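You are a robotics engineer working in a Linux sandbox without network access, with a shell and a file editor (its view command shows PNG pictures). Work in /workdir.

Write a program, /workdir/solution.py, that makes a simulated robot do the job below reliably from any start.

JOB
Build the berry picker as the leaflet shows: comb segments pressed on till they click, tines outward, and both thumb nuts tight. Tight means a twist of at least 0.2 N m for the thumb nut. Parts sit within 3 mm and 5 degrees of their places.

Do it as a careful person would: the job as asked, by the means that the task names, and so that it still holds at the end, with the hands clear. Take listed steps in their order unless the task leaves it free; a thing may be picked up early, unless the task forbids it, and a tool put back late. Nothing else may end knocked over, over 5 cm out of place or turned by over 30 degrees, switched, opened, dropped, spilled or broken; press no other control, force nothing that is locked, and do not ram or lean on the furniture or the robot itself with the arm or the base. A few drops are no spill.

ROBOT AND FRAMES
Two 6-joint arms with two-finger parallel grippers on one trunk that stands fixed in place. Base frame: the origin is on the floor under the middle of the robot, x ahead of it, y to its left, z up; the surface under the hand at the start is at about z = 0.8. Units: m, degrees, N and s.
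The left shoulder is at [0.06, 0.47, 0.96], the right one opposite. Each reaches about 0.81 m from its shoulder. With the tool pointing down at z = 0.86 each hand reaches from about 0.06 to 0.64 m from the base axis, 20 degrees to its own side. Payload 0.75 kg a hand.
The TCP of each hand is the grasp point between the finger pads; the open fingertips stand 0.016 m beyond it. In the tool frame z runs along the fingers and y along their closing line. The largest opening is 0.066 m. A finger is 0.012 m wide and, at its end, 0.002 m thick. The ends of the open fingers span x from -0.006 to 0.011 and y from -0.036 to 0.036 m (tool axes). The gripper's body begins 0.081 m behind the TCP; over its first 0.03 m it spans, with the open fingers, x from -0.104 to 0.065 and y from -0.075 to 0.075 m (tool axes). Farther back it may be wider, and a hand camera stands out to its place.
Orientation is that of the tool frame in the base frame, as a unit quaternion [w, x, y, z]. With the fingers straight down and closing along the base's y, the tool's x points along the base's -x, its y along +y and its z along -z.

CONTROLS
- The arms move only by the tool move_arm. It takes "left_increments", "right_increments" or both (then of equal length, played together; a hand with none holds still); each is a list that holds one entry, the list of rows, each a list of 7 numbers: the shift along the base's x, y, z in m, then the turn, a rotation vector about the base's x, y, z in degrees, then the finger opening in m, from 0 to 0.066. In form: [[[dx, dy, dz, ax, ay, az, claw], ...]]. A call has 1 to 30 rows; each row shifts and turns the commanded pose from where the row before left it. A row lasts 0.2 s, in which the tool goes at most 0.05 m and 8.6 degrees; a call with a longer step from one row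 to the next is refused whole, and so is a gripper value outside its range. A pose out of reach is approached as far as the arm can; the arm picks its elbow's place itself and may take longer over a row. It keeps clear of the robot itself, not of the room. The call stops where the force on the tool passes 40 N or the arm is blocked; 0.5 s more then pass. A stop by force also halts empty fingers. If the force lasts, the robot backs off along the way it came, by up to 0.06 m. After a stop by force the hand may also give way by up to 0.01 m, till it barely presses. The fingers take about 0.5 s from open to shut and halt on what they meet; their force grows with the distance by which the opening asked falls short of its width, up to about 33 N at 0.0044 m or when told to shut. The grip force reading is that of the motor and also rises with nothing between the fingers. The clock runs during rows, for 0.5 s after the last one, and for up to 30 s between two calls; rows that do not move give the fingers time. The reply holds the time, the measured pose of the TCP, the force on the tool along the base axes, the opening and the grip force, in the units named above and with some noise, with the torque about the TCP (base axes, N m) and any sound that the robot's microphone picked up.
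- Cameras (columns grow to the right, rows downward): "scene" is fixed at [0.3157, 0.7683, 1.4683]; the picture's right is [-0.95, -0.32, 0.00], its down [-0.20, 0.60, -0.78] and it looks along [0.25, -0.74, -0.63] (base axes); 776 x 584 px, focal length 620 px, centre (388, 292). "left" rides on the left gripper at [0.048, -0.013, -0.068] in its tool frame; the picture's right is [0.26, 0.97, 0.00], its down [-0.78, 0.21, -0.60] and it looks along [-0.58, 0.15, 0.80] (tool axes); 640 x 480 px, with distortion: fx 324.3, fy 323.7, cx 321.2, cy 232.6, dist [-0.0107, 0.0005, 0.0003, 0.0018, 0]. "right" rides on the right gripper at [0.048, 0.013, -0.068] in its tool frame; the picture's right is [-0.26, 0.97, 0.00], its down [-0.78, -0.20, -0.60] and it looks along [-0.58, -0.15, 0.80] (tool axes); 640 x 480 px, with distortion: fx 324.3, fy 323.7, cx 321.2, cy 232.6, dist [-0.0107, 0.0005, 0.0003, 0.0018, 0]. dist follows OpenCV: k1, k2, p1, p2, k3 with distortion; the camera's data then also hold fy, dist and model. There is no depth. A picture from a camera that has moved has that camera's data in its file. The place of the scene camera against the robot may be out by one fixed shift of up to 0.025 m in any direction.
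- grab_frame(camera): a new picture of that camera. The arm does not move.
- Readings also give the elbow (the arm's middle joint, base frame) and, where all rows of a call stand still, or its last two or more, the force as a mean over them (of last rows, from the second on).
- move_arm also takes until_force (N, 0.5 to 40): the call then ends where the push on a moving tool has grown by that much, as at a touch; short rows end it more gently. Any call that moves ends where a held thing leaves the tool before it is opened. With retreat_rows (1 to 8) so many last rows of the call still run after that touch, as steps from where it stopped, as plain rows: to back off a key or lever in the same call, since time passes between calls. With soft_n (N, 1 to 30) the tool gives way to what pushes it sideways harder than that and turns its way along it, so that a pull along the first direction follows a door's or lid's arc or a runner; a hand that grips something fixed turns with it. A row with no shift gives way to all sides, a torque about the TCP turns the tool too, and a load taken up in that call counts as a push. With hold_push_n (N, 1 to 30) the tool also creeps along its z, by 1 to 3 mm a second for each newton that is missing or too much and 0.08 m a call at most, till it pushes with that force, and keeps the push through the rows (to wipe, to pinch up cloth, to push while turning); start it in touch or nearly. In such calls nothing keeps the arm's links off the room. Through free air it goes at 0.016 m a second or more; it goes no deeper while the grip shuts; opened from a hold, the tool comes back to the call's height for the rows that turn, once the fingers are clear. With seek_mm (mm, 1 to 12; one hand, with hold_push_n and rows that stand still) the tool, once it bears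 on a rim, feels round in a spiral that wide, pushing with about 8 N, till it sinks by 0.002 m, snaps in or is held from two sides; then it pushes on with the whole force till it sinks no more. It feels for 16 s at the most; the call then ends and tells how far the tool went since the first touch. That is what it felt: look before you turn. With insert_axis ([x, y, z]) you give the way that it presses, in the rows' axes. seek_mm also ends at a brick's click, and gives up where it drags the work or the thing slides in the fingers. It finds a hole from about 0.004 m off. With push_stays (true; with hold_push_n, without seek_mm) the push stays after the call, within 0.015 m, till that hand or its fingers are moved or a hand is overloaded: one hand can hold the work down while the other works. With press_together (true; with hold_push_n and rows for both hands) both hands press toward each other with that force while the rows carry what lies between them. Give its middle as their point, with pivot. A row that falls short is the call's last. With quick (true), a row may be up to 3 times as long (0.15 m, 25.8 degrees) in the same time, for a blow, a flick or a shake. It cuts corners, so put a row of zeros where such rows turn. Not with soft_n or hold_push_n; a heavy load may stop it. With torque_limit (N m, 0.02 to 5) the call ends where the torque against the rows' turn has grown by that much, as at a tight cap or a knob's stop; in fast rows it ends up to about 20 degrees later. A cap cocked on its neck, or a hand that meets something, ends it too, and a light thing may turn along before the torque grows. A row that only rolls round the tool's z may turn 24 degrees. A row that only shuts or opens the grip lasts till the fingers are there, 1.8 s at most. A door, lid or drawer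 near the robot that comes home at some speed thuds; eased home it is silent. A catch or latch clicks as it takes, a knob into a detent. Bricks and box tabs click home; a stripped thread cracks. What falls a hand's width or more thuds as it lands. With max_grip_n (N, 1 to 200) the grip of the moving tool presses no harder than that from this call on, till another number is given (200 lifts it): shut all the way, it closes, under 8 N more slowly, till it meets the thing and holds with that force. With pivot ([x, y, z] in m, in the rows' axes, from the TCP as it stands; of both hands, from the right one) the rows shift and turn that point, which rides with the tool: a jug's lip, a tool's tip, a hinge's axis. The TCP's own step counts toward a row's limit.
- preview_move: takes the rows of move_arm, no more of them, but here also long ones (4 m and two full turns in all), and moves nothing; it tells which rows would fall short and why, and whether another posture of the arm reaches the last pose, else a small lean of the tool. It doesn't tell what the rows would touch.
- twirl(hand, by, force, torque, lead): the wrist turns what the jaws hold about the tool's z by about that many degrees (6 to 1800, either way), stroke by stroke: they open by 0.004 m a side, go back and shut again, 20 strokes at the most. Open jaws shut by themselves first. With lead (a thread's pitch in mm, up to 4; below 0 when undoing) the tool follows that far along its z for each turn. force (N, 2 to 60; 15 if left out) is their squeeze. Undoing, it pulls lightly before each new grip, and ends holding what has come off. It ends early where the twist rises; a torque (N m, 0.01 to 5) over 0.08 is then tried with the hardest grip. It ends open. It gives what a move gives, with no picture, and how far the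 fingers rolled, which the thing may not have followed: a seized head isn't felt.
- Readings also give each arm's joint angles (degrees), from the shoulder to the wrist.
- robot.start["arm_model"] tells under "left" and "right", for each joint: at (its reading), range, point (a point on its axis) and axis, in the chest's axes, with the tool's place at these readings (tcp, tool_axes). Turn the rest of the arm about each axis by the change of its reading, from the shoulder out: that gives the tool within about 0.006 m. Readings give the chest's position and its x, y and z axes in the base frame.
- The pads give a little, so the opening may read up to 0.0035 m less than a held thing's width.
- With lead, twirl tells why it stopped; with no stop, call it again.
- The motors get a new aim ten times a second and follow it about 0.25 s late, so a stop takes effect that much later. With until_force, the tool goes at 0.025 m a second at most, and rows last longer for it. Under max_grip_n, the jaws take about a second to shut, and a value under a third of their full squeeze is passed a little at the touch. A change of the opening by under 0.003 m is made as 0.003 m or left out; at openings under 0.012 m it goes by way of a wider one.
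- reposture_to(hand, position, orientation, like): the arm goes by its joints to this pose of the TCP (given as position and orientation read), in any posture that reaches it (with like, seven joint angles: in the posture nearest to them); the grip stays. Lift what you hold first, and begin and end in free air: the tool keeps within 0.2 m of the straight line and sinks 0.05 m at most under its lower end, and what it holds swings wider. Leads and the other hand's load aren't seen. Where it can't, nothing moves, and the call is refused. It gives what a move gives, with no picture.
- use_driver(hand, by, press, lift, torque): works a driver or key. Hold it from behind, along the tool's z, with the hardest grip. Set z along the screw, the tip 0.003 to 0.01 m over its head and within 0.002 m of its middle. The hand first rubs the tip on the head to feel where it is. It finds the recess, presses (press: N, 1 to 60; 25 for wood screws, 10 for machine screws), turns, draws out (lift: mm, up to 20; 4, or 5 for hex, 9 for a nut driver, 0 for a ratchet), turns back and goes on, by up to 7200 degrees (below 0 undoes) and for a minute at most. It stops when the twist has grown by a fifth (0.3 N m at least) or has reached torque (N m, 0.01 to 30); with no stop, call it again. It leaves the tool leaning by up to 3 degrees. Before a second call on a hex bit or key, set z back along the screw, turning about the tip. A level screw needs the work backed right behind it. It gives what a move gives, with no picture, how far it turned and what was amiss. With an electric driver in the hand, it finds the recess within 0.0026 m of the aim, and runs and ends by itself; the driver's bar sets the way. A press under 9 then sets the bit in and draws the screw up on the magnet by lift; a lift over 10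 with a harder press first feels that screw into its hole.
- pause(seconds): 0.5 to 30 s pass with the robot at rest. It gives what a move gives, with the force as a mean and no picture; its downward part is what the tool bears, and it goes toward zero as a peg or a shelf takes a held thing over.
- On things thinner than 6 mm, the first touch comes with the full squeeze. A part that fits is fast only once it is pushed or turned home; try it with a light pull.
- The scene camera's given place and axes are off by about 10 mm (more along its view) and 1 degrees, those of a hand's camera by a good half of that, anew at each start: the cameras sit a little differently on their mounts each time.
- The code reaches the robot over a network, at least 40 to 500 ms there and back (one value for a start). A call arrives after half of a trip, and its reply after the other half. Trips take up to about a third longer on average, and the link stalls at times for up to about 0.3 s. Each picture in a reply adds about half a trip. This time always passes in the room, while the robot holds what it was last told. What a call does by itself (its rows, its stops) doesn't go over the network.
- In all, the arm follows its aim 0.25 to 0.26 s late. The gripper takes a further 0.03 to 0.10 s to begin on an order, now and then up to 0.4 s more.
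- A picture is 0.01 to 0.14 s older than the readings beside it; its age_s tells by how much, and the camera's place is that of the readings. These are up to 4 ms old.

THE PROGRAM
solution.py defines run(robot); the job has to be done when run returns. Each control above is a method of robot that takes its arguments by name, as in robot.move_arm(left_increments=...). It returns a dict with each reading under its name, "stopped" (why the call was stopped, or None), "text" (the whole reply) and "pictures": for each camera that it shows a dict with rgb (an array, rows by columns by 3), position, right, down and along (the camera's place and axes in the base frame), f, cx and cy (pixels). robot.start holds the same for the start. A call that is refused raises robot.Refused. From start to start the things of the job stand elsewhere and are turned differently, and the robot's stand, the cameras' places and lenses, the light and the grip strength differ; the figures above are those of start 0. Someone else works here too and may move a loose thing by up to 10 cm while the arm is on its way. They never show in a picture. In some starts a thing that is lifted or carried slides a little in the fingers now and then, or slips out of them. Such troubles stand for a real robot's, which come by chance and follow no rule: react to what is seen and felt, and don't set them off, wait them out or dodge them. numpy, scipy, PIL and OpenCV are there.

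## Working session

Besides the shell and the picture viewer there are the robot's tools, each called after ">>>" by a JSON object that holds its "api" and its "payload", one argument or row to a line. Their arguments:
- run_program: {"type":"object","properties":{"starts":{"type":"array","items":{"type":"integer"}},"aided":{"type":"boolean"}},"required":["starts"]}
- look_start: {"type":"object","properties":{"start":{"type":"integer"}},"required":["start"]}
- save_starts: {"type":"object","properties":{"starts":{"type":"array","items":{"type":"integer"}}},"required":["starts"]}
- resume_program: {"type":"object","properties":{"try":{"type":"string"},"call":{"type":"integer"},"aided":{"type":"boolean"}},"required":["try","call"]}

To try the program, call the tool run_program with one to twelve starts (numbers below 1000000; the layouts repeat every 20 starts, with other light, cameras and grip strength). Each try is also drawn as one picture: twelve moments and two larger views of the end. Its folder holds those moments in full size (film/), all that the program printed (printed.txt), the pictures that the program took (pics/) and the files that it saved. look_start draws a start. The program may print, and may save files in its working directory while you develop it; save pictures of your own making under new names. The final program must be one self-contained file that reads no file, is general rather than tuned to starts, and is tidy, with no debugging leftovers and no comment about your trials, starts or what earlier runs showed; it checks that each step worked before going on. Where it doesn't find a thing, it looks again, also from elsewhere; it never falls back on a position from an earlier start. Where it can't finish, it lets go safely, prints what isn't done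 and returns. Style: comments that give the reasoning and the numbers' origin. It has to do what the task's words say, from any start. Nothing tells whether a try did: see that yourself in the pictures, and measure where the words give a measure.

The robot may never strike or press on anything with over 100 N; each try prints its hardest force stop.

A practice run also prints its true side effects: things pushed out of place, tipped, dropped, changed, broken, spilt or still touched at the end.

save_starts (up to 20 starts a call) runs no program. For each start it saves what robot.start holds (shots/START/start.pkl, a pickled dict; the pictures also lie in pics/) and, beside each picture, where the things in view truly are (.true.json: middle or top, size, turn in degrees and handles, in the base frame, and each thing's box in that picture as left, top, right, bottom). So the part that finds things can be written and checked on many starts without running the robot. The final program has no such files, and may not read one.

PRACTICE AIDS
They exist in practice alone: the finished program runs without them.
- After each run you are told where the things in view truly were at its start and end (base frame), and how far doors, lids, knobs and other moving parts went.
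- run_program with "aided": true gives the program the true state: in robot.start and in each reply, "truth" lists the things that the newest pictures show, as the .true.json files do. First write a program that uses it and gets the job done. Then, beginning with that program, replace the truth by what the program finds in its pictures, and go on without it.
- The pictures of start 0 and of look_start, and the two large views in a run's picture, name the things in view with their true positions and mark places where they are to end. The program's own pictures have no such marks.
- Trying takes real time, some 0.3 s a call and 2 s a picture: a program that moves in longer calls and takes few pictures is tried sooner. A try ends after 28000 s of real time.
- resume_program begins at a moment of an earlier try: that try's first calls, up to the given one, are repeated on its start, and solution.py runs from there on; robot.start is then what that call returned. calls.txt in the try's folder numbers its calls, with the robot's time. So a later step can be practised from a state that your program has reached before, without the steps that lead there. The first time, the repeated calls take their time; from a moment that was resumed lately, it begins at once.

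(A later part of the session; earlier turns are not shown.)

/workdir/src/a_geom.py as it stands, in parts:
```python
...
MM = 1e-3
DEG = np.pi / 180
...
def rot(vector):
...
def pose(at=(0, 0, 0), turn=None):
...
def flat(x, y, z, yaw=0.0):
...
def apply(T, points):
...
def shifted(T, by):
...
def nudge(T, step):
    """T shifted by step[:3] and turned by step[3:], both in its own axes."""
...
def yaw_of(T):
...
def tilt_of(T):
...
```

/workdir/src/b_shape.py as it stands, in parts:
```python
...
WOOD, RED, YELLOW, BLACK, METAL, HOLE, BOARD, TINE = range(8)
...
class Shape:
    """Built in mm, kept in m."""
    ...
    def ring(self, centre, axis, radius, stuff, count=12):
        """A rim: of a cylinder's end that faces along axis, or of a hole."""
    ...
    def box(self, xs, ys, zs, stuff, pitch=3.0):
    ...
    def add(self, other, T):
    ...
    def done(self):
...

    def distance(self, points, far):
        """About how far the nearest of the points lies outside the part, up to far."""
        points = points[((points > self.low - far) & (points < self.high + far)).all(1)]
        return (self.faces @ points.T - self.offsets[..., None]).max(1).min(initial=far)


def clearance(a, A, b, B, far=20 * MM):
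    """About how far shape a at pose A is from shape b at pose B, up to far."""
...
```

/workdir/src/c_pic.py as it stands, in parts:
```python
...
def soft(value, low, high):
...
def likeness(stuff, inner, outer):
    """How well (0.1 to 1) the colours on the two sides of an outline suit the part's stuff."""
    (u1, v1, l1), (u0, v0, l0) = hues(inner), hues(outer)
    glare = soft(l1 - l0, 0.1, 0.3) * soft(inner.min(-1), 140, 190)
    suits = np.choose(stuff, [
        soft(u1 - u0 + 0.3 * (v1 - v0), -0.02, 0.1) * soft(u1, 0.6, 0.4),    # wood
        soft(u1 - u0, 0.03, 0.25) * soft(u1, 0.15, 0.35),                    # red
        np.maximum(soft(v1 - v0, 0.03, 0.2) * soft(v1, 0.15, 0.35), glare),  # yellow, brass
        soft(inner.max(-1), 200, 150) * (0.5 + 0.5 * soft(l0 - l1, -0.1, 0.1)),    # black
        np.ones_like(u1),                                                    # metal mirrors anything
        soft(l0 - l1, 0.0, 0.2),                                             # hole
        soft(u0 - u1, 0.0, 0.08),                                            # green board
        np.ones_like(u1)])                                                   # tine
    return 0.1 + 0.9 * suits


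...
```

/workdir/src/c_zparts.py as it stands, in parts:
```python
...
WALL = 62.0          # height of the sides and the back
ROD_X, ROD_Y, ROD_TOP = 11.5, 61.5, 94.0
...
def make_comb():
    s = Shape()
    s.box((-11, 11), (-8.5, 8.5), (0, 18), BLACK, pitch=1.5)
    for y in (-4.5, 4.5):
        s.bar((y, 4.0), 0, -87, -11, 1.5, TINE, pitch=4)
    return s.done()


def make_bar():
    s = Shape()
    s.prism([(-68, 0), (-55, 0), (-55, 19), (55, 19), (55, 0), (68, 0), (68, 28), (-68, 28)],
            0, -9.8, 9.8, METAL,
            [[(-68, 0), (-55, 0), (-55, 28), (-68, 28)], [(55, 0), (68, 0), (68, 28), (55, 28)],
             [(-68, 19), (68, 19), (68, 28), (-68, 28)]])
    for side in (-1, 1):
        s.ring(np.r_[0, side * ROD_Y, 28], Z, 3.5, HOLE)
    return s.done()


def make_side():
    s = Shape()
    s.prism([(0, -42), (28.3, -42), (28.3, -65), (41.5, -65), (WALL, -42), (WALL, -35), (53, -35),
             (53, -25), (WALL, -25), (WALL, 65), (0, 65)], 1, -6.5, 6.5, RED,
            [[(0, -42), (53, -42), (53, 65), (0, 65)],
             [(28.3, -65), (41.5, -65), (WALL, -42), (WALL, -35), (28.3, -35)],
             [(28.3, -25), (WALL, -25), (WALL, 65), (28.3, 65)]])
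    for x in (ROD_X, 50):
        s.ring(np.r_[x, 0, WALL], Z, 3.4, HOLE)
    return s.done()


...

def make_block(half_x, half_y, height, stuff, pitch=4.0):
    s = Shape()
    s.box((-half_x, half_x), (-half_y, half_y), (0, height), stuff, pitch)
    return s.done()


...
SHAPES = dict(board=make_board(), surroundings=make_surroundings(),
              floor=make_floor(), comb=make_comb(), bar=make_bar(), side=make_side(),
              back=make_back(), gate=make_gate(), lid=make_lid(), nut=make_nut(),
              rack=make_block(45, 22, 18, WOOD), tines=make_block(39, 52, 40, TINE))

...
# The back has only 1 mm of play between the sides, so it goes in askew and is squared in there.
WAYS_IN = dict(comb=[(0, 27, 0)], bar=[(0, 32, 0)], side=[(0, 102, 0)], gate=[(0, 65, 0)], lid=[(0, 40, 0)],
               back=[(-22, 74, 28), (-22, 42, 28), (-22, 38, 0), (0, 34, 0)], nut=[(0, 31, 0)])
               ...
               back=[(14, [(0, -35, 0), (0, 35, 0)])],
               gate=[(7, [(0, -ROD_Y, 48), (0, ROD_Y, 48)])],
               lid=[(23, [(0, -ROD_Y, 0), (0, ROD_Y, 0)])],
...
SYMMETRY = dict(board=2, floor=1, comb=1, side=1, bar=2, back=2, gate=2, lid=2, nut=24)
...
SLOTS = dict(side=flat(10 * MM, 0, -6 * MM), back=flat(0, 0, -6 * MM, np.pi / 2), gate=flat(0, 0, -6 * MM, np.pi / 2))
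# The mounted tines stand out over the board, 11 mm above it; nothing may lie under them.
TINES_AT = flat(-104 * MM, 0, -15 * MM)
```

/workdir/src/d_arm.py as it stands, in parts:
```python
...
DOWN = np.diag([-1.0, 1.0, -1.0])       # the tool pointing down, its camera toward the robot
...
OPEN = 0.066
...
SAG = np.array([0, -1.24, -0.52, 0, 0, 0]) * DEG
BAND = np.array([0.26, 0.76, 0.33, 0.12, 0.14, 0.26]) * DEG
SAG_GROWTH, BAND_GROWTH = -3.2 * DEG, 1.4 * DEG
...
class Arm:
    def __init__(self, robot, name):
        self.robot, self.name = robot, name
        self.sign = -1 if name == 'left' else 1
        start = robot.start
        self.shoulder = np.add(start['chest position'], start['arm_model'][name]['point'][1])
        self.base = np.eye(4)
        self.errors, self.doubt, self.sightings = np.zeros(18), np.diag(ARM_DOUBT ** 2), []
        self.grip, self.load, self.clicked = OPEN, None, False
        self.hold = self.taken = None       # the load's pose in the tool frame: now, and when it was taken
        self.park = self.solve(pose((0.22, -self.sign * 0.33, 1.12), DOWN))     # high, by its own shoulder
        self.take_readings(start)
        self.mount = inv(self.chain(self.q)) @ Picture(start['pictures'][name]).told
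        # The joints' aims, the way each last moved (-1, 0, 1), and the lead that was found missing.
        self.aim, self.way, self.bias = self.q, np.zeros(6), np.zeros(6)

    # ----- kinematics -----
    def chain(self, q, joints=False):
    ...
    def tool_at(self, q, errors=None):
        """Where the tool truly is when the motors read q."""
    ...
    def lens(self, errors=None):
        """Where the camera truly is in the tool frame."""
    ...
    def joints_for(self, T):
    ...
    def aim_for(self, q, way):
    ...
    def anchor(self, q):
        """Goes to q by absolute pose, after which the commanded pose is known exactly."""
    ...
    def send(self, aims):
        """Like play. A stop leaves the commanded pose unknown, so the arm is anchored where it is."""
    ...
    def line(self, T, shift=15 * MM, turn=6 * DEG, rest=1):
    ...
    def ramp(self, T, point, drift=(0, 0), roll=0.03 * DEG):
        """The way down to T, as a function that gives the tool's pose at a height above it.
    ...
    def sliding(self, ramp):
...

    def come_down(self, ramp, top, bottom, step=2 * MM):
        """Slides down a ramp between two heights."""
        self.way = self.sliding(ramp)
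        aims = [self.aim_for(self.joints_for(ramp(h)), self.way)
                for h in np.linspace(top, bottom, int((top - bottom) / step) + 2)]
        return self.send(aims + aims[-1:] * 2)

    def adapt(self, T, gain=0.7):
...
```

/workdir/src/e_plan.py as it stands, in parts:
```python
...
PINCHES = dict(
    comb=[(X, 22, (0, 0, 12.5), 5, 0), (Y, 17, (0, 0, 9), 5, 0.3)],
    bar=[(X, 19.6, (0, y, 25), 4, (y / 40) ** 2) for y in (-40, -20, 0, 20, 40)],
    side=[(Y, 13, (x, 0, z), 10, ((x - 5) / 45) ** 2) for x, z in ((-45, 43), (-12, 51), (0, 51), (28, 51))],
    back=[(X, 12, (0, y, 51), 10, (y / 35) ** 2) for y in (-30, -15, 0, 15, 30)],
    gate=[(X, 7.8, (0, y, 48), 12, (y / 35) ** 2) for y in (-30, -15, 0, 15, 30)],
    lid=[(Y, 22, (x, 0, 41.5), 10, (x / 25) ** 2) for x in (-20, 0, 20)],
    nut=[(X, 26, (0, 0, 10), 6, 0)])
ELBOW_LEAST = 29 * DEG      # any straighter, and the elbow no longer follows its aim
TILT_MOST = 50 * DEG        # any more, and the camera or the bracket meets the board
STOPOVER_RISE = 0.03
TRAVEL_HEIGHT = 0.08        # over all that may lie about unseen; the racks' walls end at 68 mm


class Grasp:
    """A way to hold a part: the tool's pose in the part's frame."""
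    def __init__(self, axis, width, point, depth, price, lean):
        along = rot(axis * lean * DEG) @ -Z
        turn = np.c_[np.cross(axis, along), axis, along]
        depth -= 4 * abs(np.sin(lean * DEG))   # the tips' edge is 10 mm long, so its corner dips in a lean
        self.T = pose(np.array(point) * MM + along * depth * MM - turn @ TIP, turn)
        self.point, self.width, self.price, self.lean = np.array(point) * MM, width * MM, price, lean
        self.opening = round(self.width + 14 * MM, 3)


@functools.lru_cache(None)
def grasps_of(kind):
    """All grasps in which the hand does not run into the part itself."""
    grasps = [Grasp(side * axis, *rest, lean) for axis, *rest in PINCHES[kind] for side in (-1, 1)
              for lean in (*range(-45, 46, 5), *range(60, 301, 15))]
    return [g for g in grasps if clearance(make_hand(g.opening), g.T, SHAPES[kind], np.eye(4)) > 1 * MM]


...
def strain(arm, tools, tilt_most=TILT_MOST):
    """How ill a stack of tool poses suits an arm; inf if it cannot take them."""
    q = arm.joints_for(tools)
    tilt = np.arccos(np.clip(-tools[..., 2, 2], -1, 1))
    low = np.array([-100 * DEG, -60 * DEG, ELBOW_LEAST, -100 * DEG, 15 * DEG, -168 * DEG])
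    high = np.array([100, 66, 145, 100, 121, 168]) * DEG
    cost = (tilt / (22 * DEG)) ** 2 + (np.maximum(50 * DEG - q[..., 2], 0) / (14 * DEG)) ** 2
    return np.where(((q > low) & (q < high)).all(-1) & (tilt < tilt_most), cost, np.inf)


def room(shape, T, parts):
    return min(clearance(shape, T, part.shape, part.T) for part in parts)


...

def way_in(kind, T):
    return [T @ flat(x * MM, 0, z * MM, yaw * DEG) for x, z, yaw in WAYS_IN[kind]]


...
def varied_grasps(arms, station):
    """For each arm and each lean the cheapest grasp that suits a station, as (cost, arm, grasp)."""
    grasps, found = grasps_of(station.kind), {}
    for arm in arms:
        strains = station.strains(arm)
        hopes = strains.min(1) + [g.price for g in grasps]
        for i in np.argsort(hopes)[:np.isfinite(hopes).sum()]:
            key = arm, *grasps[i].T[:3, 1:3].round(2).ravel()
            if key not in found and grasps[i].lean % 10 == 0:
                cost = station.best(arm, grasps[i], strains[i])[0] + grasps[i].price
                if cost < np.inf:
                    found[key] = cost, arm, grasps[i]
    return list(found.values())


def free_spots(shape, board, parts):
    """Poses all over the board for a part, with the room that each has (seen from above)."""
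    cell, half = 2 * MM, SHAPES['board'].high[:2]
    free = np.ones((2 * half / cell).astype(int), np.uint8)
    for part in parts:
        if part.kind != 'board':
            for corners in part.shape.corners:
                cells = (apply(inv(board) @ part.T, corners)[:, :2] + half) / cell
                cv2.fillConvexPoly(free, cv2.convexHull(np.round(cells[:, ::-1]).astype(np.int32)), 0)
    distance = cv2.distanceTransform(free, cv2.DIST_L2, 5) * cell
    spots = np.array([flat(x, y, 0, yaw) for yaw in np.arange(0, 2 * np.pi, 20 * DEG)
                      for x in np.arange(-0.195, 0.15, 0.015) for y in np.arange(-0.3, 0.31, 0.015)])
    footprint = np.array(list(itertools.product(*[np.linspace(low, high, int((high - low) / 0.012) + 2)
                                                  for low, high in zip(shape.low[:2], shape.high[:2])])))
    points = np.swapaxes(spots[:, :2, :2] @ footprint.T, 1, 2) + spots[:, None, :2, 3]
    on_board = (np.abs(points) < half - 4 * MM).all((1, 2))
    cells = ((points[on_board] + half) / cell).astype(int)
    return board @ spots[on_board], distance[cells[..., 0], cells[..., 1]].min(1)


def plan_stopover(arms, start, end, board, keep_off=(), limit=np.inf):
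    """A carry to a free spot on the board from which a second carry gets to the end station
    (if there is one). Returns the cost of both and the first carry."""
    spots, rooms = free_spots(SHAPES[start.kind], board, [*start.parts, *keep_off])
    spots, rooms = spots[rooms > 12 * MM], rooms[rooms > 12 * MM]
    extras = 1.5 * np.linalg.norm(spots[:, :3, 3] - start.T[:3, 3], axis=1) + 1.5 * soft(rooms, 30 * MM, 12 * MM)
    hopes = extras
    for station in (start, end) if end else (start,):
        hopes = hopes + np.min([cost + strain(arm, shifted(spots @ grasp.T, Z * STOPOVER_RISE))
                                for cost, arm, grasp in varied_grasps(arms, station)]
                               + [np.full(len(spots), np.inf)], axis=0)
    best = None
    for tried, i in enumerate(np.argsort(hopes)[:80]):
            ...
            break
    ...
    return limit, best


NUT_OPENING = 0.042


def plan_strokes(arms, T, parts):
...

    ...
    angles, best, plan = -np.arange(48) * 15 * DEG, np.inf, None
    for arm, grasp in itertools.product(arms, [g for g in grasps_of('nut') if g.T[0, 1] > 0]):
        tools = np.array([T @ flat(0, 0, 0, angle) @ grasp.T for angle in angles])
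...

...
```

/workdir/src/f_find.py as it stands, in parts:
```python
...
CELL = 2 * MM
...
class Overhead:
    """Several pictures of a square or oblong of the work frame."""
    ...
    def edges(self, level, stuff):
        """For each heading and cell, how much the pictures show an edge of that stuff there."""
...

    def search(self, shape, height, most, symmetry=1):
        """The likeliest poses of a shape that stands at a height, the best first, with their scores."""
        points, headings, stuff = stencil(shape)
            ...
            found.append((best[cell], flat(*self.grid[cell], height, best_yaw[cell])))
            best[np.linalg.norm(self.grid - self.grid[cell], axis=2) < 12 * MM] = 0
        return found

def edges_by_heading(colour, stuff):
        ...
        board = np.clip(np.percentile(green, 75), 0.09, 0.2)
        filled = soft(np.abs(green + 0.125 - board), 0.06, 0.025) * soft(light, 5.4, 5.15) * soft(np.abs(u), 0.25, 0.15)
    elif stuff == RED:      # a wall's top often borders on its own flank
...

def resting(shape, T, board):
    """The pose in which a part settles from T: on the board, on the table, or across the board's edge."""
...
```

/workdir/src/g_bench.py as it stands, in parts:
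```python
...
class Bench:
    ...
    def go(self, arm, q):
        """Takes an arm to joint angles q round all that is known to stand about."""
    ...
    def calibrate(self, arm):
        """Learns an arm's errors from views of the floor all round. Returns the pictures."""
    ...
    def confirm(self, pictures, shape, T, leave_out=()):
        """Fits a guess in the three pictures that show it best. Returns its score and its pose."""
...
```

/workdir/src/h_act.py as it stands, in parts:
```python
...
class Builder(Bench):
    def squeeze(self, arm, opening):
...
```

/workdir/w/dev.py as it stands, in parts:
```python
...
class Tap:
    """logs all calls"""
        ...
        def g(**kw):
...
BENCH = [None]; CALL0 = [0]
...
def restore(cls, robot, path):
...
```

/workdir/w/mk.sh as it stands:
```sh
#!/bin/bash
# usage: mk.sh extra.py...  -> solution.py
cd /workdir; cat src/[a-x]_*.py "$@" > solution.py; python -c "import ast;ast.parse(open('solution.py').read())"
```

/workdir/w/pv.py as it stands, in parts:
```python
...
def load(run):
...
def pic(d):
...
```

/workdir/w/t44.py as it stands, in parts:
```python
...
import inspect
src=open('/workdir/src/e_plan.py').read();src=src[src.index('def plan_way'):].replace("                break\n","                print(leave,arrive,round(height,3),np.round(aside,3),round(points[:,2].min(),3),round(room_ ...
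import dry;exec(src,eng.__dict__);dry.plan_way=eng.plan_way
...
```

View /workdir/w/a.png

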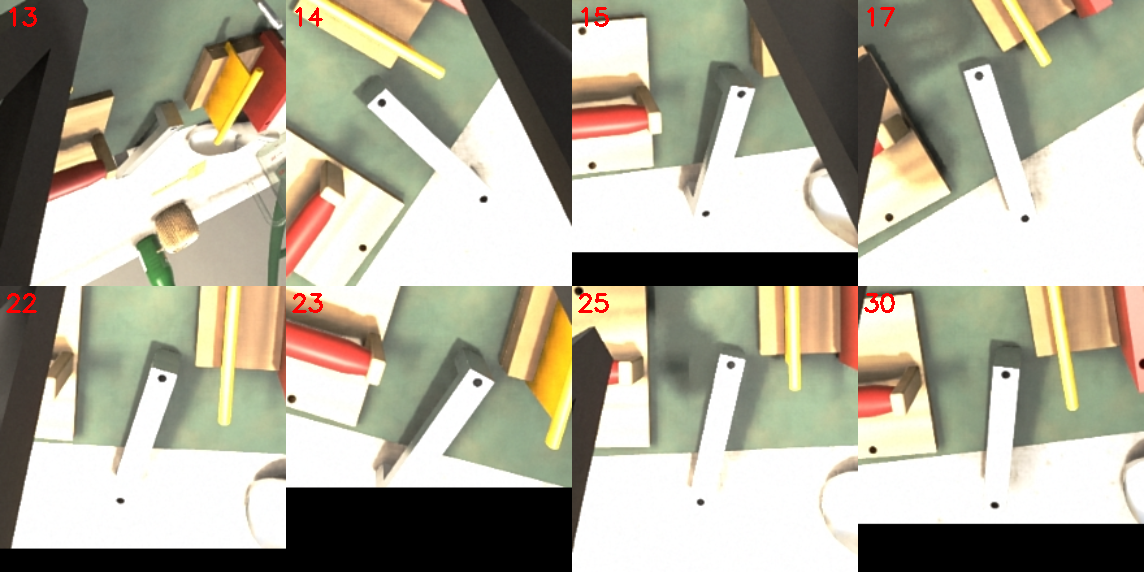

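```bash
cd /workdir/w && cat > t51.py <<'E'
from pv import *
def setup(run,ck,idx):
    b=restore(Builder,None,f'{run}/ck_{ck}.pkl');D=load(run);P=[]
    for i in idx:
        p=pic(D[i]);p.arm=b.arms[p.arm=='right'];p.camera=p.arm.tool_at(p.q)@p.arm.lens();P.append(p)
    return b,P
if __name__=='__main__':
  import glob
  ck=min(int(f.split('ck_')[1][:-4]) for f in glob.glob('/workdir/runs/028_start47/ck_*'))
  for run,ck,idx,kind,mid,half in [('028_start47',ck,range(18),'bar',(0,0),(.3,.52)),('028_start41',241,(69,70,71),'comb',(-.16,.12),(.22,.22))]:
    b,P=setup(run,ck,idx);o=Overhead(P,mid,half);sh=SHAPES[kind]
    for h in (0,-12*MM):
        for l,T in o.search(sh,h,9,SYMMETRY[kind]):
            T[2,3]=0;g=resting(sh,T,b.board.T);s,U=b.confirm(P,sh,g)
            print(kind,h,'%.2f %.2f'%(l,s),(U[:3,3]/MM).round(),round(yaw_of(U)/DEG),round(tilt_of(U)/DEG))
    if kind=='bar': print('truth',b.confirm(P,sh,resting(sh,flat(.019,-.3565,0,-14*DEG),b.board.T))[0])
E
python t51.py
```

```text
bar 0 0.68 0.22 [-112. -300.    0.] 89 0
bar 0 0.59 0.15 [-114. -292.    0.] 84 0
bar 0 0.50 0.20 [ -61. -301.   -0.] 87 0
bar 0 0.49 0.22 [ -78. -300.    0.] 87 0
bar 0 0.48 0.21 [-112. -304.   -0.] 94 0
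bar 0 0.47 0.24 [ -96. -300.    0.] 88 0
bar 0 0.47 0.21 [ 83. 298.  -0.] 90 0
bar 0 0.46 0.33 [258. 255. -15.] -1 0
bar 0 0.45 0.13 [ 66. 232.   0.] 96 0
bar -0.012 0.55 0.17 [-118. -308.    0.] 93 0
bar -0.012 0.54 0.14 [-118. -296.    0.] 84 0
bar -0.012 0.53 0.18 [272. -60. -15.] 168 0
bar -0.012 0.49 0.21 [-108. -300.    0.] 89 0
bar -0.012 0.48 0.20 [ -49. -307.   -0.] -2 0
bar -0.012 0.48 0.16 [ 72. 232.   0.] 90 0
bar -0.012 0.47 0.41 [  22. -346.   -7.] 165 7
bar -0.012 0.47 0.29 [  68. -225.   -0.] 0 0
bar -0.012 0.47 0.20 [-3. 69.  0.] 90 0
truth 0.5579928238373336
comb 0 0.64 0.68 [  9. 107.   0.] -94 0
comb 0 0.49 0.43 [-54.   6.   0.] -1 0
comb 0 0.49 0.52 [-54.  28.  -0.] -4 0
comb 0 0.44 0.46 [-53.  -9.  -0.] -10 0
comb 0 0.43 0.34 [-162.  119.    0.] -178 0
comb 0 0.43 0.57 [-54.  38.  -0.] -3 0
comb 0 0.40 0.27 [-74.   5.  -0.] 9 0
comb 0 0.39 0.33 [-76.  26.  -0.] 0 0
comb 0 0.37 0.20 [-74.  -8.   0.] -9 0
comb -0.012 0.65 0.11 [ 15. 106.  -0.] -96 0
comb -0.012 0.49 0.77 [-53.   5.  -0.] -1 0
comb -0.012 0.49 0.26 [-53. -14.  -0.] 0 0
comb -0.012 0.48 0.57 [-53.  19.  -0.] 0 0
comb -0.012 0.44 0.29 [-50.  40.  -0.] -9 0
comb -0.012 0.42 0.29 [-72.   5.   0.] 0 0
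comb -0.012 0.42 0.34 [-162.  119.    0.] -178 0
comb -0.012 0.39 0.32 [-74.  32.  -0.] -1 0
comb -0.012 0.38 0.24 [-72.  18.   0.] -9 0
```

```bash
cd /workdir && cat > w/r11.py <<'E'


@quiet
def run(robot):
    robot = Tap(robot); b = BENCH[0] = Builder(robot)
    for a in b.arms: a.anchor(a.park)
    arm = b.arms[0]; b.calibrate(arm)
    T = pose((0.0115 + .0033, 0.0615, 0.06), DOWN); arm.grip = 0.03
    b.go(arm, arm.joints_for(shifted(T, Z * .07))); arm.line(T, shift=8 * MM); b.squeeze(arm, 0.0)
    arm.line(shifted(T, (-0.02, -0.085, 0)), shift=5 * MM); b.squeeze(arm, 0.03)
    arm.line(shifted(arm.tool, Z * .08)); arm.anchor(arm.park)
E
w/mk.sh w/dev.py w/r11.py
```

```text
(no output)
```

>>> {"api": "run_program", "payload": {
  "starts": [53],
  "aided": true
}}

```text
start 53: the program ran to its end; ended at 44 s after 19 calls; force stops 0; side effects: none; picture: runs/030_start53/film.png
truly, at the start (base frame, m): clamp bar middle [0.419, -0.245, 0.829], turned 93.0 degrees; picker side middle [0.505, 0.335, 0.852], turned -90.0 degrees; picker side middle [0.505, 0.275, 0.852], turned -90.0 degrees; picker back middle [0.555, -0.195, 0.852], turned -90.0 degrees; berry gate middle [0.505, -0.195, 0.847], turned -90.0 degrees; handle plate middle [0.335, -0.225, 0.84], turned -90.0 degrees; comb segment middle [0.303, 0.401, 0.824], turned -3.0 degrees; comb segment middle [0.485, 0.149, 0.824], turned 85.0 degrees; comb segment middle [0.39, 0.316, 0.824], turned -159.0 degrees; comb segment middle [0.287, 0.266, 0.824], turned -104.0 degrees; comb segment middle [0.34, 0.198, 0.824], turned -73.0 degrees; comb segment middle [0.267, 0.109, 0.824], turned 22.0 degrees; thumb nut middle [0.324, 0.136, 0.823], turned 174.0 degrees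; thumb nut middle [0.284, -0.081, 0.823], turned -110.0 degrees; picker floor middle [0.425, 0.055, 0.862], turned -90.0 degrees; picker work board middle [0.445, 0.055, 0.807], turned -90.0 degrees
truly, at the end (base frame, m): clamp bar middle [0.419, -0.245, 0.829], turned 93.0 degrees; picker side middle [0.505, 0.335, 0.852], turned -90.0 degrees; picker side middle [0.505, 0.275, 0.852], turned -90.0 degrees; picker back middle [0.555, -0.195, 0.852], turned -90.0 degrees; berry gate middle [0.505, -0.195, 0.847], turned -90.0 degrees; handle plate middle [0.335, -0.225, 0.84], turned -90.0 degrees; comb segment middle [0.303, 0.401, 0.824], turned -3.0 degrees; comb segment middle [0.485, 0.149, 0.824], turned 85.0 degrees; comb segment middle [0.39, 0.316, 0.824], turned -159.0 degrees; comb segment middle [0.287, 0.266, 0.824], turned -104.0 degrees; comb segment middle [0.34, 0.198, 0.824], turned -73.0 degrees; comb segment middle [0.267, 0.109, 0.824], turned 22.0 degrees; thumb nut middle [0.324, 0.136, 0.823], turned 174.0 degrees; thumb nut middle [0.284, -0.081, 0.823], turned -110.0 degrees; grow bag rim middle [0.429, 0.636, 0.993]; side wall block middle [0.515, 0.305, 0.824], turned 0.0 degrees
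  [pic 4 call 12]
   fit blades 0.49 n283 [ 0.1  0.  -0.3  0.1 -0.   0. ]
   fit learn floor 0.63 n498 [ 0.5 -0.3  0.1 -0.  -0.1 -0.1]
```

```bash
cd /workdir && ls runs/030_start53/film; python -c "
import cv2,glob,numpy as np
f=sorted(glob.glob('runs/030_start53/film/*'))
a=[cv2.imread(f[i]) for i in (0,10,11)];print(a[0].shape);cv2.imwrite('w/a.png',cv2.resize(np.hstack(a),None,fx=.6,fy=.6))"
```

```text
00_0s.png
01_7s.png
02_7s.png
03_14s.png
04_23s.png
05_23s.png
06_30s.png
07_30s.png
08_38s.png
09_44s.png
10_44s.png
11_44s.png
(400, 640, 3)
```

View /workdir/w/a.png

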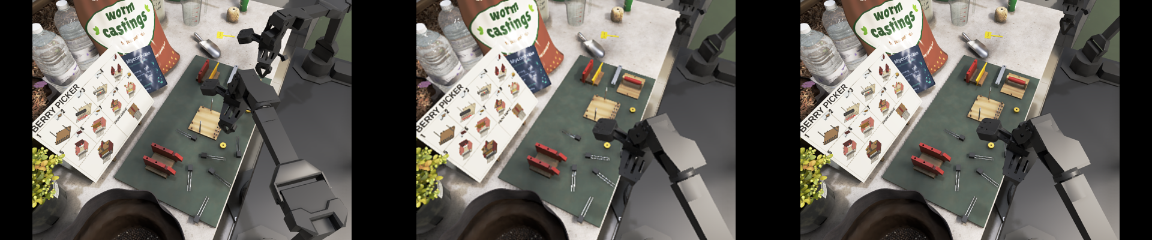

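```bash
cd /workdir; cp -r src src_ctx6 && python - <<'E'
import re
def sub(f,a,b,n=1):
    s=open(f).read();assert s.count(a)>=1,(f,a);open(f,'w').write(s.replace(a,b) if n==0 else s.replace(a,b,n))
f='src/b_shape.py'
sub(f,'''    def distance(self, points, far):''','''    def heights(self, T, points):
        """How high the part at pose T reaches where the points lie, seen from above."""
        normals = self.faces @ T[:3, :3].T
        slack = self.offsets + normals @ T[:3, 3] - np.einsum('sfk,nk->nsf', normals[..., :2], points[:, :2])
        upward = normals[..., 2]
        tops = np.where(upward > 0.01, slack / np.maximum(upward, 0.01), np.inf).min(2)
        return np.where((upward * tops[..., None] < slack + 1e-6).all(2), tops, -np.inf).max(1)

    def distance(self, points, far):''')
f='src/c_pic.py'
sub(f,'''    suits = np.choose(stuff, [''','''    dark = soft(inner.max(-1), 200, 150) * (0.5 + 0.5 * soft(l0 - l1, -0.1, 0.1))
    grey = soft(v0 - u0 - v1 + u1, 0.06, 0.16) * soft(np.abs(u1) + np.abs(v1), 0.22, 0.14) * soft(l1, 5.55, 5.4)
    suits = np.choose(stuff, [''')
sub(f,'''        soft(inner.max(-1), 200, 150) * (0.5 + 0.5 * soft(l0 - l1, -0.1, 0.1)),    # black''',
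'''        np.maximum(dark, grey),                                              # black, grey in the sun''')
f='src/c_zparts.py'
sub(f,'''        s.bar((y, 4.0), 0, -87, -11, 1.5, TINE, pitch=4)
''','''        s.bar((y, 4.0), 0, -87, -11, 1.5, TINE, pitch=4)
    for x in (-5.5, 5.5):
        s.ring(np.r_[x, 0, 0], -Z, 2.6, HOLE, 8)
''')
sub(f,'''        s.ring(np.r_[0, side * ROD_Y, 28], Z, 3.5, HOLE)
''','''        s.ring(np.r_[0, side * ROD_Y, 28], Z, 3.5, HOLE)
        s.ring(np.r_[0, side * ROD_Y, 0], -Z, 3.5, HOLE)
''')
sub(f,'''        s.ring(np.r_[x, 0, WALL], Z, 3.4, HOLE)
''','''        s.ring(np.r_[x, 0, WALL], Z, 3.4, HOLE)
        s.ring(np.r_[x, 0, 0], -Z, 3.4, HOLE)
''')
sub(f,'''def make_block(half_x, half_y, height, stuff, pitch=4.0):
    s = Shape()
    s.box((-half_x, half_x), (-half_y, half_y), (0, height), stuff, pitch)
    return s.done()
''','''def make_rack():
    """The half of a rack that holds one thin part."""
    s = Shape()
    s.box((-45, 45), (-22, 22), (0, 18), WOOD, pitch=4)
    return s.done()


def make_space():
    """The room that the picker takes up. Its tines stand out over the board, 11 mm above it."""
    s = Shape()
    s.box((-143, -65), (-52, 52), (-15, 25), TINE, pitch=8)
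    s.box((-61, 61), (-64, 64), (0, 100), WOOD, pitch=8)
    return s.done()
''')
sub(f,"rack=make_block(45, 22, 18, WOOD), tines=make_block(39, 52, 40, TINE))","rack=make_rack(), space=make_space())")
sub(f,"gate=[(0, 65, 0)]","gate=[(0, 73, 0)]")
sub(f,"gate=[(7, [(0, -ROD_Y, 48), (0, ROD_Y, 48)])],","gate=[(53, [(0, -52, 0), (0, 52, 0)]), (7, [(0, -ROD_Y, 48), (0, ROD_Y, 48)])],")
sub(f,'''# The mounted tines stand out over the board, 11 mm above it; nothing may lie under them.
TINES_AT = flat(-104 * MM, 0, -15 * MM)''','''# How a part may lie after a fall, as turns in degrees from upright: first the ways from which one
# quarter turn of a hand rights it, then those that take two.
FALLEN = dict(comb=([90 * X, -90 * X, 90 * Y], [180 * X]), bar=([90 * X], [90 * Y, 180 * X]),
              side=([90 * Y], [90 * X, -90 * X, 180 * X]), back=([90 * X], [90 * Y]),
              gate=([], [90 * Y]), nut=([90 * X], [180 * X]))


class Rest:
    """One way for a part to lie: its pose T over a spot on the board, and its shape so turned."""

    def __init__(self, kind, turn, quarters):
        self.T, self.quarters, self.shape = pose(turn=rot(turn * DEG)), quarters, Shape()
        self.T[:2, 3] = -self.T[:2, 2] * SHAPES[kind].middle[2]
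        self.T[2, 3] = -apply(self.T, SHAPES[kind].hull)[:, 2].min() if quarters else 0
        self.shape.add(SHAPES[kind], self.T)
        self.shape.done()


@functools.lru_cache(None)
def rests_of(kind):
    """Upright comes first."""
    return [Rest(kind, turn, quarters)
            for quarters, turns in enumerate(([0 * X], *FALLEN.get(kind, ()))) for turn in turns]


@functools.lru_cache(None)
def twins(kind):
    return np.array([pose(turn=rot(Z * 2 * np.pi * i / SYMMETRY[kind])) for i in range(SYMMETRY[kind])])


def quarters_from_upright(kind, T):
    return max(rests_of(kind), key=lambda rest: ((T @ twins(kind))[:, 2, :3] @ rest.T[2, :3]).max()).quarters''')
f='src/d_arm.py'
sub(f,"BAND = np.array([0.26, 0.76, 0.33,","BAND = np.array([0.35, 0.70, 0.43,")
sub(f,'''        self.aim, self.way, self.bias = self.q, np.zeros(6), np.zeros(6)
''','''        self.aim, self.way, self.bias = self.q, np.zeros(6), np.zeros(6)
        self.shunned = []       # postures in which the present step has gone wrong
''')
sub(f,'''    def come_down(self, ramp, top, bottom, step=2 * MM):
        """Slides down a ramp between two heights."""
        self.way = self.sliding(ramp)
        aims = [self.aim_for(self.joints_for(ramp(h)), self.way)
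                for h in np.linspace(top, bottom, int((top - bottom) / step) + 2)]
        return self.send(aims + aims[-1:] * 2)
''','''    def step_down(self, ramp, height):
        """A step of about a centimetre down a ramp. Made in one go, it repeats to 0.3 mm;
        in slow rows the joints would stick and slip."""
        self.anchor(self.aim_for(self.joints_for(ramp(height)), self.sliding(ramp)))
        self.way = self.sliding(ramp)

    def ease_down(self, ramp, top, bottom):
        """Down a ramp at 15 mm/s, to set a part on what will bear it."""
        self.way = self.sliding(ramp)
        aims = [self.aim_for(self.joints_for(ramp(h)), self.way)
                for h in np.linspace(top, bottom, int(abs(top - bottom) / (3 * MM)) + 2)]
        return self.send(aims + aims[-1:] * 2)
''')
f='src/e_plan.py'
sub(f,'''@functools.lru_cache(None)
def twins(kind):
    return np.array([pose(turn=rot(Z * 2 * np.pi * i / SYMMETRY[kind])) for i in range(SYMMETRY[kind])])


''','')
sub(f,'''    nut=[(X, 26, (0, 0, 10), 6, 0)])
''','''    nut=[(X, 26, (0, 0, 10), 6, 0)])
# More of them, for parts that have fallen over.
LOW_PINCHES = dict(
    bar=[(X, 19.6, (0, 0, 22), 4, 1), (Z, 9, (0, 0, 23.5), 7, 0)],
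    side=[(Z, WALL, (x, 0, 31), 4, ((x - 5) / 20) ** 2) for x in (-10, 3, 25)] + [(Y, 13, (5, 0, 14), 10, 2)],
    back=[(Z, WALL, (0, y, 31), 4, (y / 20) ** 2) for y in (-18, 0, 18)],
    nut=[(X, 26, (0, 0, 10), 4, 2)])
''')
sub(f,"        along = rot(axis * lean * DEG) @ -Z\n","        along = rot(axis * lean * DEG) @ (X if axis[2] else -Z)\n")
sub(f,"self.opening = round(self.width + 14 * MM, 3)","self.opening = min(round(self.width + 14 * MM, 3), OPEN)")
sub(f,'''    grasps = [Grasp(side * axis, *rest, lean) for axis, *rest in PINCHES[kind] for side in (-1, 1)
              for lean in (*range(-45, 46, 5), *range(60, 301, 15))]''','''    grasps = [Grasp(side * axis, *figures, lean) for axis, *figures in PINCHES[kind] + LOW_PINCHES.get(kind, [])
              for side in (-1, 1) for lean in (*range(-45, 46, 5), *range(60, 301, 15))]''')
sub(f,'''    return np.where(((q > low) & (q < high)).all(-1)''','''    for posture in arm.shunned:
        cost = cost + 2.5 * np.exp(-(((q - posture) / (30 * DEG)) ** 2).sum(-1))
    return np.where(((q > low) & (q < high)).all(-1)''')
sub(f,'''def way_in(kind, T):''','''class Anywhere:
    """Stands in for a station of which only the way that the part lies is known."""

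    def __init__(self, kind, quarters):
        self.kind, self.rests = kind, [rest for rest in rests_of(kind) if rest.quarters == quarters]

    def strains(self, arm):
        ups = np.vstack([(rest.T @ twins(self.kind))[:, 2, :3] for rest in self.rests])
        return np.where(np.array([-g.T[:3, 2] for g in grasps_of(self.kind)]) @ ups.T > np.cos(TILT_MOST), 0, np.inf)

    def best(self, arm, grasp, strains):
        return strains.min(), None


def way_in(kind, T):''')
sub(f,"if key not in found and grasps[i].lean % 10 == 0:","if key not in found and (grasps[i].lean % 10 == 0 or grasps[i].lean % 45 == 0):")
sub(f,'''def plan_stopover(arms, start, end, board, keep_off=(), limit=np.inf):
    """A carry to a free spot on the board from which a second carry gets to the end station
    (if there is one). Returns the cost of both and the first carry."""
    spots, rooms = free_spots(SHAPES[start.kind], board, [*start.parts, *keep_off])
    spots, rooms = spots[rooms > 12 * MM], rooms[rooms > 12 * MM]
    extras = 1.5 * np.linalg.norm(spots[:, :3, 3] - start.T[:3, 3], axis=1) + 1.5 * soft(rooms, 30 * MM, 12 * MM)
    hopes = extras
''','''def plan_stopover(arms, start, end, board, keep_off, limit=np.inf, rest=None):
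    """A carry to a free spot on the board from which a second carry gets to the end station
    (if there is one). Returns the cost of both and the first carry."""
    spots, extras = free_spots(rest or rests_of(start.kind)[0], board, [*start.parts, *keep_off])
    hopes = extras = extras + 1.5 * np.linalg.norm(spots[:, :3, 3] - start.T[:3, 3], axis=1)
''')
sub(f,'''def free_spots(shape, board, parts):
    """Poses all over the board for a part, with the room that each has (seen from above)."""
    cell, half = 2 * MM, SHAPES['board'].high[:2]''','''def free_spots(rest, board, parts):
    """Free poses all over the board for a part that lies in a given way. Each has a price for
    being near other things, or near the front, where the table ends with the board."""
    shape, cell, half = rest.shape, 2 * MM, SHAPES['board'].high[:2]''')
sub(f,'''    return board @ spots[on_board], distance[cells[..., 0], cells[..., 1]].min(1)
''','''    spots, rooms = spots[on_board], distance[cells[..., 0], cells[..., 1]].min(1)
    prices = 1.5 * soft(rooms, 30 * MM, 12 * MM) + soft(spots[:, 0, 3] + half[0], 80 * MM, 20 * MM)
    return board @ spots[rooms > 12 * MM] @ rest.T, prices[rooms > 12 * MM]
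''')
sub(f,'''NUT_OPENING = 0.042
''','''def plan_righting(arms, start, board, keep_off):
    """A carry that turns a fallen part a quarter toward upright: the hand takes it leaning one way
    and puts it down leaning the other. Failing that, a carry to where this can be done."""
    quarters = quarters_from_upright(start.kind, start.T)
    for left in (quarters - 1, quarters):
        onward = Anywhere(start.kind, left - 1) if left else None
        limit, best = np.inf, None
        for rest in rests_of(start.kind):
            if rest.quarters == left:
                limit, carry = plan_stopover(arms, start, onward, board, keep_off, limit, rest)
                best = carry or best
        if best:
            return best
    return None


NUT_OPENING = 0.042
''')
sub(f,"[g for g in grasps_of('nut') if g.T[0, 1] > 0]","[g for g in grasps_of('nut') if g.T[0, 1] > 0 and not g.price]")
sub(f,"    return min(clearance(shape, T, part.shape, part.T) for part in parts)","    return min([clearance(shape, T, part.shape, part.T) for part in parts] + [20 * MM])")
f='src/f_find.py'
s=open(f).read()
i=s.index('def resting(')
s=s[:i]+'''def resting(shape, T, parts):
    """The pose in which a shape settles from T: on the table, on the parts, or across their edges."""
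    T = flat(*T[:2, 3], 0, yaw_of(T))
    points = np.vstack([np.linspace(corners, np.roll(corners, 2, 0), 12).reshape(-1, 3) for corners in shape.corners]
                       + [shape.probes])
    ground = np.full(len(points), SHAPES['board'].low[2])
    for part in parts:
        if np.linalg.norm(apply(part.T, part.shape.middle) - apply(T, shape.middle)) < part.shape.span + shape.span:
            ground = np.maximum(ground, part.shape.heights(part.T, apply(T, points)))
    # Its middle sinks as low as it can, by a shift and two tilts, with no point underground.
    lift = np.c_[np.ones(len(points)), points[:, 1], -points[:, 0]]
    z, *tilt = linprog((1, 0, 0), -lift, points[:, 2] - ground, bounds=(-0.5, 0.5)).x
    return nudge(T, np.r_[0, 0, z, tilt, 0])
'''
s=s.replace('''    def search(self, shape, height, most, symmetry=1):
        """The likeliest poses of a shape that stands at a height, the best first, with their scores."""''','''    def search(self, shape, height, most, symmetry=1):
        """The likeliest poses of a shape that stands at a height, the best first, with their scores."""''')
s=s.replace('''            best[np.linalg.norm(self.grid - self.grid[cell], axis=2) < 12 * MM] = 0
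''','''            cv2.circle(best, (int(cell[1]), int(cell[0])), int(11 * MM / CELL), 0, -1)
''')
s=s.replace("soft(light, 5.4, 5.15)","soft(light, 5.5, 5.3)")
open(f,'w').write(s)
E
cat w/t40.py; cat w/both.sh
```

```text
from sv import *
import eng
import sys,time
eng.say=lambda *a:print(*a) if a[1] in ("side","back") else None
for s in map(int,sys.argv[1].split(',')):
    b,P,top,tr,oth=setup(s);tr.append(('board',flat(.02,0,0)))
    t0=time.time();b.parts=[b.floor];b.board=None
    b.discover(P);o=[]
    for p in b.parts:
        e=[between(U,p.T) for k,U in tr if k==p.kind]
        if e:
            e=min(e,key=lambda e:np.linalg.norm(e[:2]));sy=SYMMETRY[p.kind]
            if np.linalg.norm(e[:3])>.003 or abs(wrap(e[5]*sy)/sy)>8*DEG: o.append((p.kind,(e/SC).round().tolist()))
    print(s,'lacking',[k for k in STOCK if b.lacking(k)],o,round(time.time()-t0,1))
#!/bin/bash
(OMP_NUM_THREADS=1 python $1 20,21,23,24,25,27 $2 > o1.txt 2>&1 &  OMP_NUM_THREADS=1 python $1 28,29,31,32,34,35 $2 > o2.txt 2>&1; wait; cat o1.txt o2.txt)
```

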